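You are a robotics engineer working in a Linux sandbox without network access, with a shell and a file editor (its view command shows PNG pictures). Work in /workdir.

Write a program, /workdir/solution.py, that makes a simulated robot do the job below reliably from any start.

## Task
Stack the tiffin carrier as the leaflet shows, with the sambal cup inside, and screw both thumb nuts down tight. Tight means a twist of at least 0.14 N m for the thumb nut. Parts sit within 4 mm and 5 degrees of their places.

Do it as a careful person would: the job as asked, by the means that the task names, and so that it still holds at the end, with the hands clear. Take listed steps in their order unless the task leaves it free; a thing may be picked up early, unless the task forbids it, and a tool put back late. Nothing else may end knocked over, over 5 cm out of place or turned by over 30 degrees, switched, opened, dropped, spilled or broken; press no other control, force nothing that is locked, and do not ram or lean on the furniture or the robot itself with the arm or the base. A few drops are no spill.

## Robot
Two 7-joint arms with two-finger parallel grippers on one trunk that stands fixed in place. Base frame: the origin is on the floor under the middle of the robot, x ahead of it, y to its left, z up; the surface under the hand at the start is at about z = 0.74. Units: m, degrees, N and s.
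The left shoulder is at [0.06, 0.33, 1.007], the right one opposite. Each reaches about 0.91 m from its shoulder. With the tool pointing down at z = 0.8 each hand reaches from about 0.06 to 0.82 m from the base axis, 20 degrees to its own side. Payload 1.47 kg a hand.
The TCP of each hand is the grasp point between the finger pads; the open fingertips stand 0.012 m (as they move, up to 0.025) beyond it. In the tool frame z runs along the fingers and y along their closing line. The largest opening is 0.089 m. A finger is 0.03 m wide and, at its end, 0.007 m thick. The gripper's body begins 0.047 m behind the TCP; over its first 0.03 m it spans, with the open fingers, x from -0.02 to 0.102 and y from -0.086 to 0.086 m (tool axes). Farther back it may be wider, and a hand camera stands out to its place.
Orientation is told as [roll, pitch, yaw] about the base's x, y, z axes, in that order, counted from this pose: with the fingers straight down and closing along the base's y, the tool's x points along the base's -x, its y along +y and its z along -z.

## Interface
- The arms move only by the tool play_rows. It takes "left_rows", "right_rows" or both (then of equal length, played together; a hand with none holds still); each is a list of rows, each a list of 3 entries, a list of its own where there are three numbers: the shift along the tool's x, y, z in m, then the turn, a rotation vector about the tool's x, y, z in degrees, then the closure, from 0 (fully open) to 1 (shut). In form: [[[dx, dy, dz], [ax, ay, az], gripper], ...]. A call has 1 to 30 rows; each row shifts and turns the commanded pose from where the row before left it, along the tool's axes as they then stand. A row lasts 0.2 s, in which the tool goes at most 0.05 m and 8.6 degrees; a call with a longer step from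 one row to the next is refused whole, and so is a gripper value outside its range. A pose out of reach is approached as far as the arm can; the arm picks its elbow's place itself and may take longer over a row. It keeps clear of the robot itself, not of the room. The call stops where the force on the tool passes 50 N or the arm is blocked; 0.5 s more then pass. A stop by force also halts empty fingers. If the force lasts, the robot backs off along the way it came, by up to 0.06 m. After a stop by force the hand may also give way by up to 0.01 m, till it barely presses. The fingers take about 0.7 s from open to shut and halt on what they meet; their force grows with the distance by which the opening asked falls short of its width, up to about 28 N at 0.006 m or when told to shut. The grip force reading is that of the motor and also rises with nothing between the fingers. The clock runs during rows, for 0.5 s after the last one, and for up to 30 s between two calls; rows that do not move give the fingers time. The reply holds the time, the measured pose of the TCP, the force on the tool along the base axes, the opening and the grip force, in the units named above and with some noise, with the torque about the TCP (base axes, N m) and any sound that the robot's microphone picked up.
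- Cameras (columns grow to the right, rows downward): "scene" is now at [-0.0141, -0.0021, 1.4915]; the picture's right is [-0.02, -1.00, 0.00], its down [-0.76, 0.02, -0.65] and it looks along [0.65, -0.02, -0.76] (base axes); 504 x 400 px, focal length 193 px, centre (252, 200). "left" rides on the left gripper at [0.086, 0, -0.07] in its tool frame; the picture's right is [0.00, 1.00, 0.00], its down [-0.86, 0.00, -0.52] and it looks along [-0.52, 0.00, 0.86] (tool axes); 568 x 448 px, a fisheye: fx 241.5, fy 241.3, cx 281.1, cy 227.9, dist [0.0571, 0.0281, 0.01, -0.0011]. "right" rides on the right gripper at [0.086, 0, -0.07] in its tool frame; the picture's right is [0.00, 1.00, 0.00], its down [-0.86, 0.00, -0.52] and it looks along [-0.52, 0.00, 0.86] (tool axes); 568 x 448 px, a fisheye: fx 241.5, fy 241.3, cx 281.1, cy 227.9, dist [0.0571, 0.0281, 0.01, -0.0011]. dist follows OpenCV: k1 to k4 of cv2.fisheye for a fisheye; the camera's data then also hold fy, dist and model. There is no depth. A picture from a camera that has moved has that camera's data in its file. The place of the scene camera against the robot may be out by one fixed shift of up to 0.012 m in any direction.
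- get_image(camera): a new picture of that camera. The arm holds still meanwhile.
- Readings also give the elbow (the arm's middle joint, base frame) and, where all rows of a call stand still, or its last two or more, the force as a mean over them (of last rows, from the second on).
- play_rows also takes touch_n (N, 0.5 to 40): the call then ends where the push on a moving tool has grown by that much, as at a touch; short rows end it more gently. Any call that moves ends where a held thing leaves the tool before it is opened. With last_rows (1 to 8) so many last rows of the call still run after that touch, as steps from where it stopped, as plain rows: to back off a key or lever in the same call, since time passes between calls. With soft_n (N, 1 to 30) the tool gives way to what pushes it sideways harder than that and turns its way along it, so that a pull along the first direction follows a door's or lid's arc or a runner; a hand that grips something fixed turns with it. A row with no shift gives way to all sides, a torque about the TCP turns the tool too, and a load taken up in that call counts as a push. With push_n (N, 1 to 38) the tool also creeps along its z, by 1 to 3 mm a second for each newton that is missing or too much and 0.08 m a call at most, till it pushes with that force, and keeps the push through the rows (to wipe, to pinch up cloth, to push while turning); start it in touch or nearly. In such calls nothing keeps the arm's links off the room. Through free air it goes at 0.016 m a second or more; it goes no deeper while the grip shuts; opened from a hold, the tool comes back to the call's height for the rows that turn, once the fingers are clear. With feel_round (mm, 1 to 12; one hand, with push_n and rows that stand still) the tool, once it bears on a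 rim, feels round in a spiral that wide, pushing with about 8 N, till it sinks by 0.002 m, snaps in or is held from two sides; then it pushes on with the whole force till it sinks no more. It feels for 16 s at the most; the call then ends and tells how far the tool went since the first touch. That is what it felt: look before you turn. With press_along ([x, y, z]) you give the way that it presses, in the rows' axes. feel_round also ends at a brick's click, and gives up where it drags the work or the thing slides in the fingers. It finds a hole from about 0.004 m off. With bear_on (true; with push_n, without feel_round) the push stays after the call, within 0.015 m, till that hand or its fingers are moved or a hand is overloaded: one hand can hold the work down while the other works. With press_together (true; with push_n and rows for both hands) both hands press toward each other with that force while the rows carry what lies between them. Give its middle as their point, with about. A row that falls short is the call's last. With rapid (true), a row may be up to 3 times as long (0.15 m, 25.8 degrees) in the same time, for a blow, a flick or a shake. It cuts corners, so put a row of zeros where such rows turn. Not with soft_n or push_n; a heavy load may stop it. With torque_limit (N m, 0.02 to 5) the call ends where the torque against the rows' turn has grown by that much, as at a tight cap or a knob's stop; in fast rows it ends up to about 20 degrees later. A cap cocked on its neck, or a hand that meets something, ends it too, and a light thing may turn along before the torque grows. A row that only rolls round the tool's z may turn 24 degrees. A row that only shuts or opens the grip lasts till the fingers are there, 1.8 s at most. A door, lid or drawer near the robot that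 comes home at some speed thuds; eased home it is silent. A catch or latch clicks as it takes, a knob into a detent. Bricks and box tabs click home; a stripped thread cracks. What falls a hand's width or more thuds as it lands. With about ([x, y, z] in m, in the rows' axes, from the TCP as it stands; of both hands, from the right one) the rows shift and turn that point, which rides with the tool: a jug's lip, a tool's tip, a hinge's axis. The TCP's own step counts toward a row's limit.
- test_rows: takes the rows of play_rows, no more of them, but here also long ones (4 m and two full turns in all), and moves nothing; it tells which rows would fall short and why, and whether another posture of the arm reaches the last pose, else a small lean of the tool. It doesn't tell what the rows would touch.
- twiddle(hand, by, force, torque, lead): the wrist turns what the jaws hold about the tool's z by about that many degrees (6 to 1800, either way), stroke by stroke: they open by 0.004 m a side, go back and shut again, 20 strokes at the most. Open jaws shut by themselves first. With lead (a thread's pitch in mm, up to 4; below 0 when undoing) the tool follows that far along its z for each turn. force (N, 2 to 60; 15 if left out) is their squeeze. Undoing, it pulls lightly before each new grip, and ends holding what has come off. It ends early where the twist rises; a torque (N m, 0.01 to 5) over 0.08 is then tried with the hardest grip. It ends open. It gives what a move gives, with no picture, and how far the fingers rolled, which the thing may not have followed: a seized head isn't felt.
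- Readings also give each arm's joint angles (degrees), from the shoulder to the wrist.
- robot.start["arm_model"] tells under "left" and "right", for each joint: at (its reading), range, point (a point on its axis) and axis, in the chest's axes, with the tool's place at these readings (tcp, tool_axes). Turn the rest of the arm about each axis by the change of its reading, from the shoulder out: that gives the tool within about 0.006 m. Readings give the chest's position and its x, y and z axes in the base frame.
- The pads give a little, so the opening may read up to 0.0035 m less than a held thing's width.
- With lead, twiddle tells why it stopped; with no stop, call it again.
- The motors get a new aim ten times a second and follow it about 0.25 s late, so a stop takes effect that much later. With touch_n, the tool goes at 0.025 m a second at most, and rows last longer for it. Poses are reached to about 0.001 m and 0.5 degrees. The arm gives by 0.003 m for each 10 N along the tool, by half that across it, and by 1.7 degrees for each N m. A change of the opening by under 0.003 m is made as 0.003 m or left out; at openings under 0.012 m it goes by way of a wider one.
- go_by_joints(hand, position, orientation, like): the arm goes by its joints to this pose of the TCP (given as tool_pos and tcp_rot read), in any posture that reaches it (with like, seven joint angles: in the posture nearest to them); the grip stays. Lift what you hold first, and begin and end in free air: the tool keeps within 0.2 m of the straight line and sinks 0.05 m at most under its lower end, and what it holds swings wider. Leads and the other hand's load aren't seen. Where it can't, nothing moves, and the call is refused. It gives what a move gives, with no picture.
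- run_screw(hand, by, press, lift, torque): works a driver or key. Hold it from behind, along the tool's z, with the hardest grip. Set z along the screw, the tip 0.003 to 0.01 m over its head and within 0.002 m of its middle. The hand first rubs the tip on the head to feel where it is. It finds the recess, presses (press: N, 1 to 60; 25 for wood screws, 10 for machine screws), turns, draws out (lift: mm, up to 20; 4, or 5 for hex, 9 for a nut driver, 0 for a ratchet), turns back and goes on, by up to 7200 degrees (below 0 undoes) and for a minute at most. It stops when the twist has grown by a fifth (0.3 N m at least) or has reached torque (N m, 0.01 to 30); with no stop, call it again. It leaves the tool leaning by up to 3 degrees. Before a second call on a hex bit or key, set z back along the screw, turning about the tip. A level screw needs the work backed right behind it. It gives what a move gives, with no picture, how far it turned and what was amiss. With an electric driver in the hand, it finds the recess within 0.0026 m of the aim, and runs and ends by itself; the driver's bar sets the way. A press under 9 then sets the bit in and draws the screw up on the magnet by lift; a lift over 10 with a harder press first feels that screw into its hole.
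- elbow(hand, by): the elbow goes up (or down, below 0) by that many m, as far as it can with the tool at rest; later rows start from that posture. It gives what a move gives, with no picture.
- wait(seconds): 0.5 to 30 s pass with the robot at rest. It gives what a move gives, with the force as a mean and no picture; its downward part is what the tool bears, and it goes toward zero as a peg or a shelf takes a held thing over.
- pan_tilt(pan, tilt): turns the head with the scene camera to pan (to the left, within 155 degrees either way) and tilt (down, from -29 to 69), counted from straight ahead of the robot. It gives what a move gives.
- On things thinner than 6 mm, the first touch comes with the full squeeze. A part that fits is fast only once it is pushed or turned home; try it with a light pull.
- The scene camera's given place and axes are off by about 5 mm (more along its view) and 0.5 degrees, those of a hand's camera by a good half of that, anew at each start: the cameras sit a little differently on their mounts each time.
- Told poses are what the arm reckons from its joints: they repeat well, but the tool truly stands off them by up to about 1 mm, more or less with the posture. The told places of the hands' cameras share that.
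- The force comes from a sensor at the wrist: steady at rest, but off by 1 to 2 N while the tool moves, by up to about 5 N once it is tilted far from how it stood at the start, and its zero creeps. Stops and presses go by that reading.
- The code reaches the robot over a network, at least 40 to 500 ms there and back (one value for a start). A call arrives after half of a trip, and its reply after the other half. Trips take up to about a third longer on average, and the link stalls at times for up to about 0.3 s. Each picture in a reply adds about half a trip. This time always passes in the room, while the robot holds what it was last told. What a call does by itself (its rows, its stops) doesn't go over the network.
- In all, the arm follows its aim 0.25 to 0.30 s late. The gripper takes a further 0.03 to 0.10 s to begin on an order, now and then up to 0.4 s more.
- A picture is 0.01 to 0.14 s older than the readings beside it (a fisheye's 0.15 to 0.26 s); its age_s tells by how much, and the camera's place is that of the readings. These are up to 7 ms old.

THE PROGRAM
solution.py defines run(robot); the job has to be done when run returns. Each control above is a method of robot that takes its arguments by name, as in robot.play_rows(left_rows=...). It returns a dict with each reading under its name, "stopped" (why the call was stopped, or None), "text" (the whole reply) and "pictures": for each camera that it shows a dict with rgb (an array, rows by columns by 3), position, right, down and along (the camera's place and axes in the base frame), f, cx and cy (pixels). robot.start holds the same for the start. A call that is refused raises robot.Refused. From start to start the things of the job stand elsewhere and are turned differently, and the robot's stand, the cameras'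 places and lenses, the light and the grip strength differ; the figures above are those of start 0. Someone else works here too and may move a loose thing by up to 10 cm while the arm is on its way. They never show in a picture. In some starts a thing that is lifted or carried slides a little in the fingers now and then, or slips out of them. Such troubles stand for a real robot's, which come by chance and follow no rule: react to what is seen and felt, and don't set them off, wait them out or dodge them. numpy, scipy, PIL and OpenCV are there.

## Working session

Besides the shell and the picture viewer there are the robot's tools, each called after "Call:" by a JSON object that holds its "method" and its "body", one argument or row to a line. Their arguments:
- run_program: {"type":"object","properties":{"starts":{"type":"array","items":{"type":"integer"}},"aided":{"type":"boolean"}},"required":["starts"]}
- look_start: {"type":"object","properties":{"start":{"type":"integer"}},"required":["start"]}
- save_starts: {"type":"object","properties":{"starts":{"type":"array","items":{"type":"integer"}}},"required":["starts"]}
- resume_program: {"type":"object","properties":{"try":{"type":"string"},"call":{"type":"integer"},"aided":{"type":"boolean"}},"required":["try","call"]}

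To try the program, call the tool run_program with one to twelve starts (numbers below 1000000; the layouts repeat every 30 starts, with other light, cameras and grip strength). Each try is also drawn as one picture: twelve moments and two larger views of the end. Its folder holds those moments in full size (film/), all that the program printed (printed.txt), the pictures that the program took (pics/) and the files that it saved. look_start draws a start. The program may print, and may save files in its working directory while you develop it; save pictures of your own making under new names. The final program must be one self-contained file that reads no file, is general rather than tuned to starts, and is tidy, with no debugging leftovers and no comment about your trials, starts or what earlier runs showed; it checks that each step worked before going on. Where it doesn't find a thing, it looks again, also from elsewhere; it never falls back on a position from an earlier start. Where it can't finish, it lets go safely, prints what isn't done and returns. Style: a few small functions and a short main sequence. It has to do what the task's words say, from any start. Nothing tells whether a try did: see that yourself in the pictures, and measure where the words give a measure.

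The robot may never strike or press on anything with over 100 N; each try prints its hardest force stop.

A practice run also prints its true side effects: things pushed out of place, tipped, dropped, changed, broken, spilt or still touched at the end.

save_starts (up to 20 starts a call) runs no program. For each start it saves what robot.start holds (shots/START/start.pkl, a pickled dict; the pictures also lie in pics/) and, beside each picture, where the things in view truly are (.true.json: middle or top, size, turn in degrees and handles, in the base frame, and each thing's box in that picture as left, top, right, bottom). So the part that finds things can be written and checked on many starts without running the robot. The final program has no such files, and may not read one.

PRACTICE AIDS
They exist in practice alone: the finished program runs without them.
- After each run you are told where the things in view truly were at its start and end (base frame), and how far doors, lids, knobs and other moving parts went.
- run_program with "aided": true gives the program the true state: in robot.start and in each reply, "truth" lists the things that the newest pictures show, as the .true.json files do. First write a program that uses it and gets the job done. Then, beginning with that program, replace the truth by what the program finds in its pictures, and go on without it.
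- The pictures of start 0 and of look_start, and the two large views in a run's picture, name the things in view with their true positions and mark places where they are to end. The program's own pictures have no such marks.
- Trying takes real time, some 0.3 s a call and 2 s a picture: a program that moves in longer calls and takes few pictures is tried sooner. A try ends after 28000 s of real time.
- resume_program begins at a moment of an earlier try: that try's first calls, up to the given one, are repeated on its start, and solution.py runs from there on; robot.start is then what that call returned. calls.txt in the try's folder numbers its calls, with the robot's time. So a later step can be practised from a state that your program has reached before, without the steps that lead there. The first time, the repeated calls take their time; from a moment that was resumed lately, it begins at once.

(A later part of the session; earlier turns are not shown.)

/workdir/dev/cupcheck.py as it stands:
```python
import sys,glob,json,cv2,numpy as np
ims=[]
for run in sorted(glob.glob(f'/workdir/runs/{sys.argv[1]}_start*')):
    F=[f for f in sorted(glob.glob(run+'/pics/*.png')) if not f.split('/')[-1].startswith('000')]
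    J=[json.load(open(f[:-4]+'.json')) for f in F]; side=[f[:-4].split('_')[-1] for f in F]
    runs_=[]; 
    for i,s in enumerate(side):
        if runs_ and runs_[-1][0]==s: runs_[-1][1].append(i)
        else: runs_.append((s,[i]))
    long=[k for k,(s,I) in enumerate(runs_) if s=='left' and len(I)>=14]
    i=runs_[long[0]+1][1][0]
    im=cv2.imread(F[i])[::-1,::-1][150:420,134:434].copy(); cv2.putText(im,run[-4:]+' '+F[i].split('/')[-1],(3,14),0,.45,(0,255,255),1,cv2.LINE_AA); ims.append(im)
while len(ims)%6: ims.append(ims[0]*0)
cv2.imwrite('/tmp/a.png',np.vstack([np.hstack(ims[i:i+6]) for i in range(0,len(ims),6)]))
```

View /tmp/b.png

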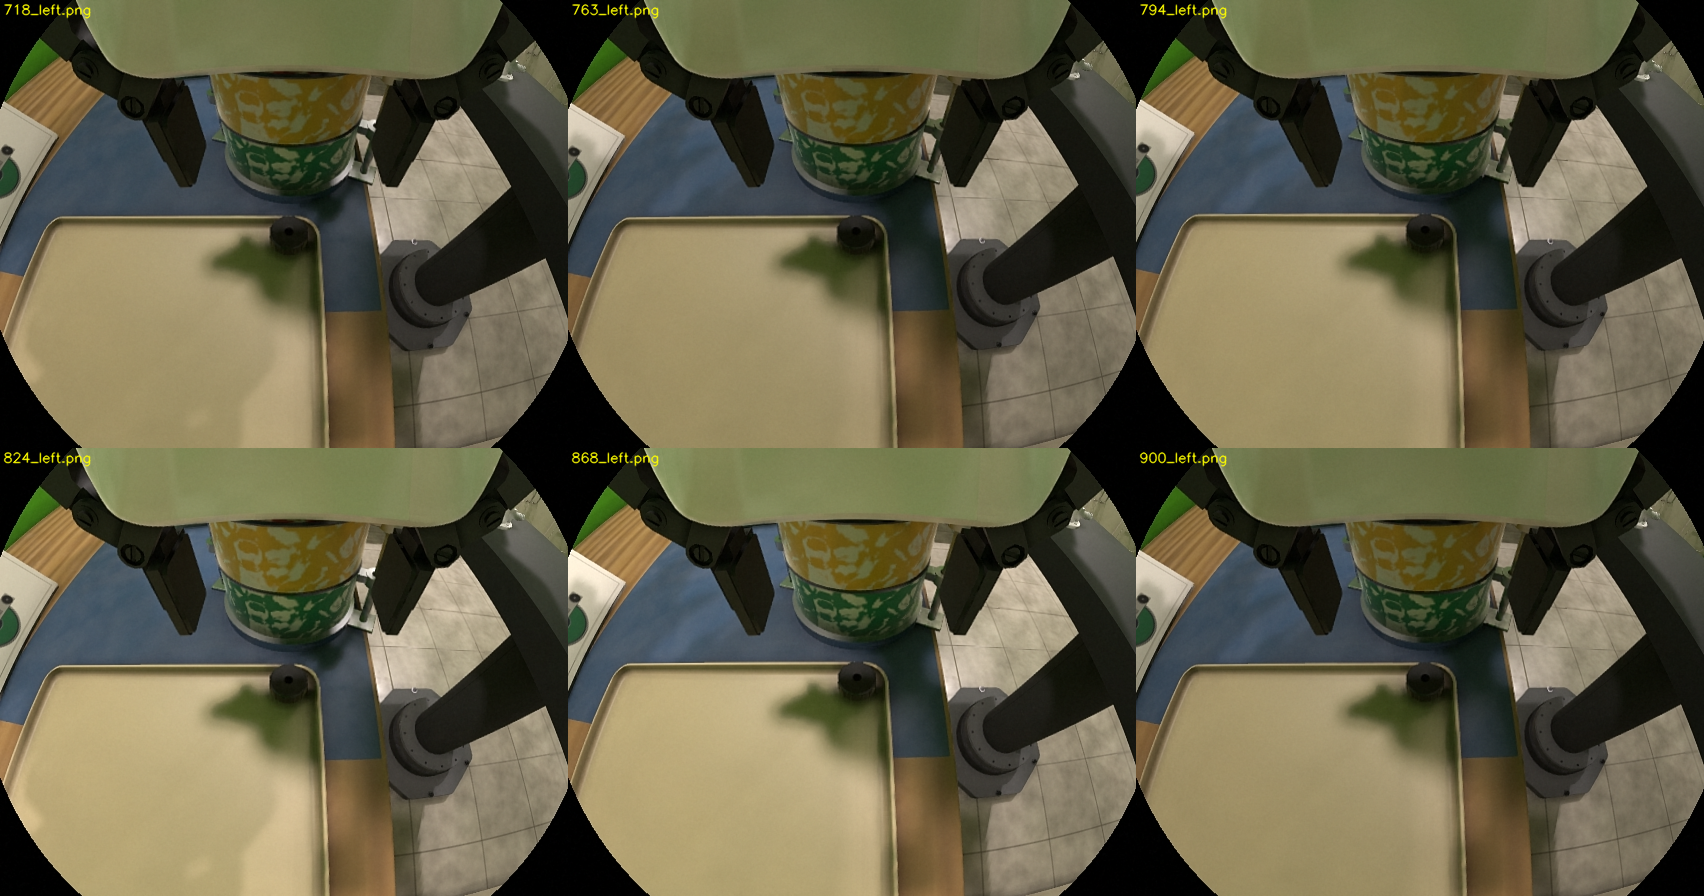

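```bash
cd /workdir; cmp solution.py runs/049_start1072/solution.py && echo same as tested; timeout 60 python dev/cupcheck.py '04[79]'
```

```text
same as tested
```

View /tmp/a.png

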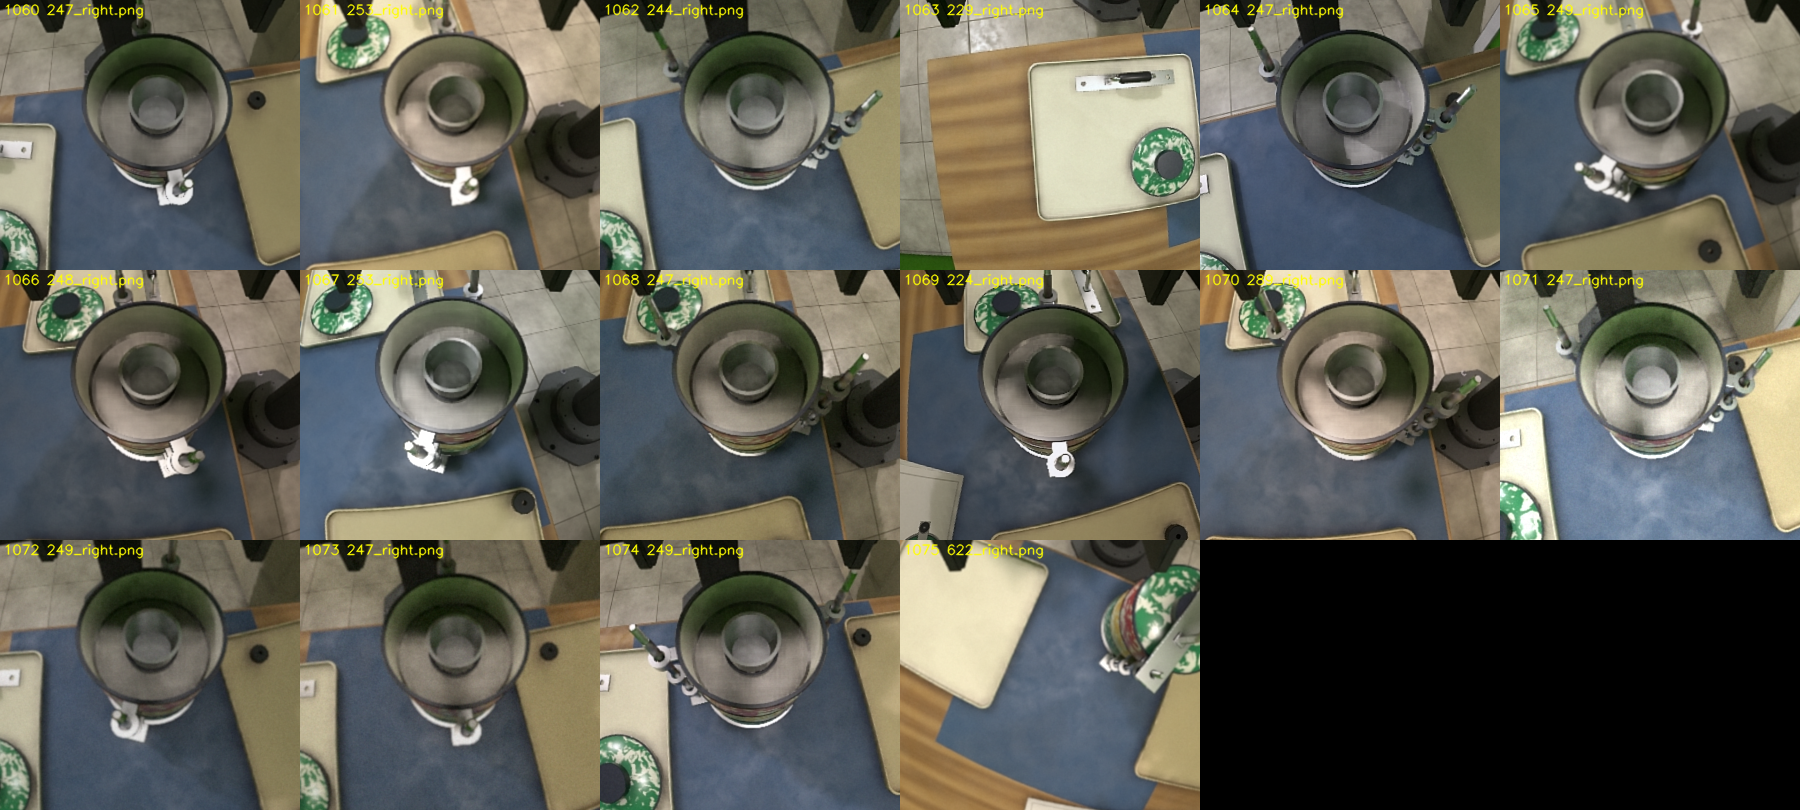

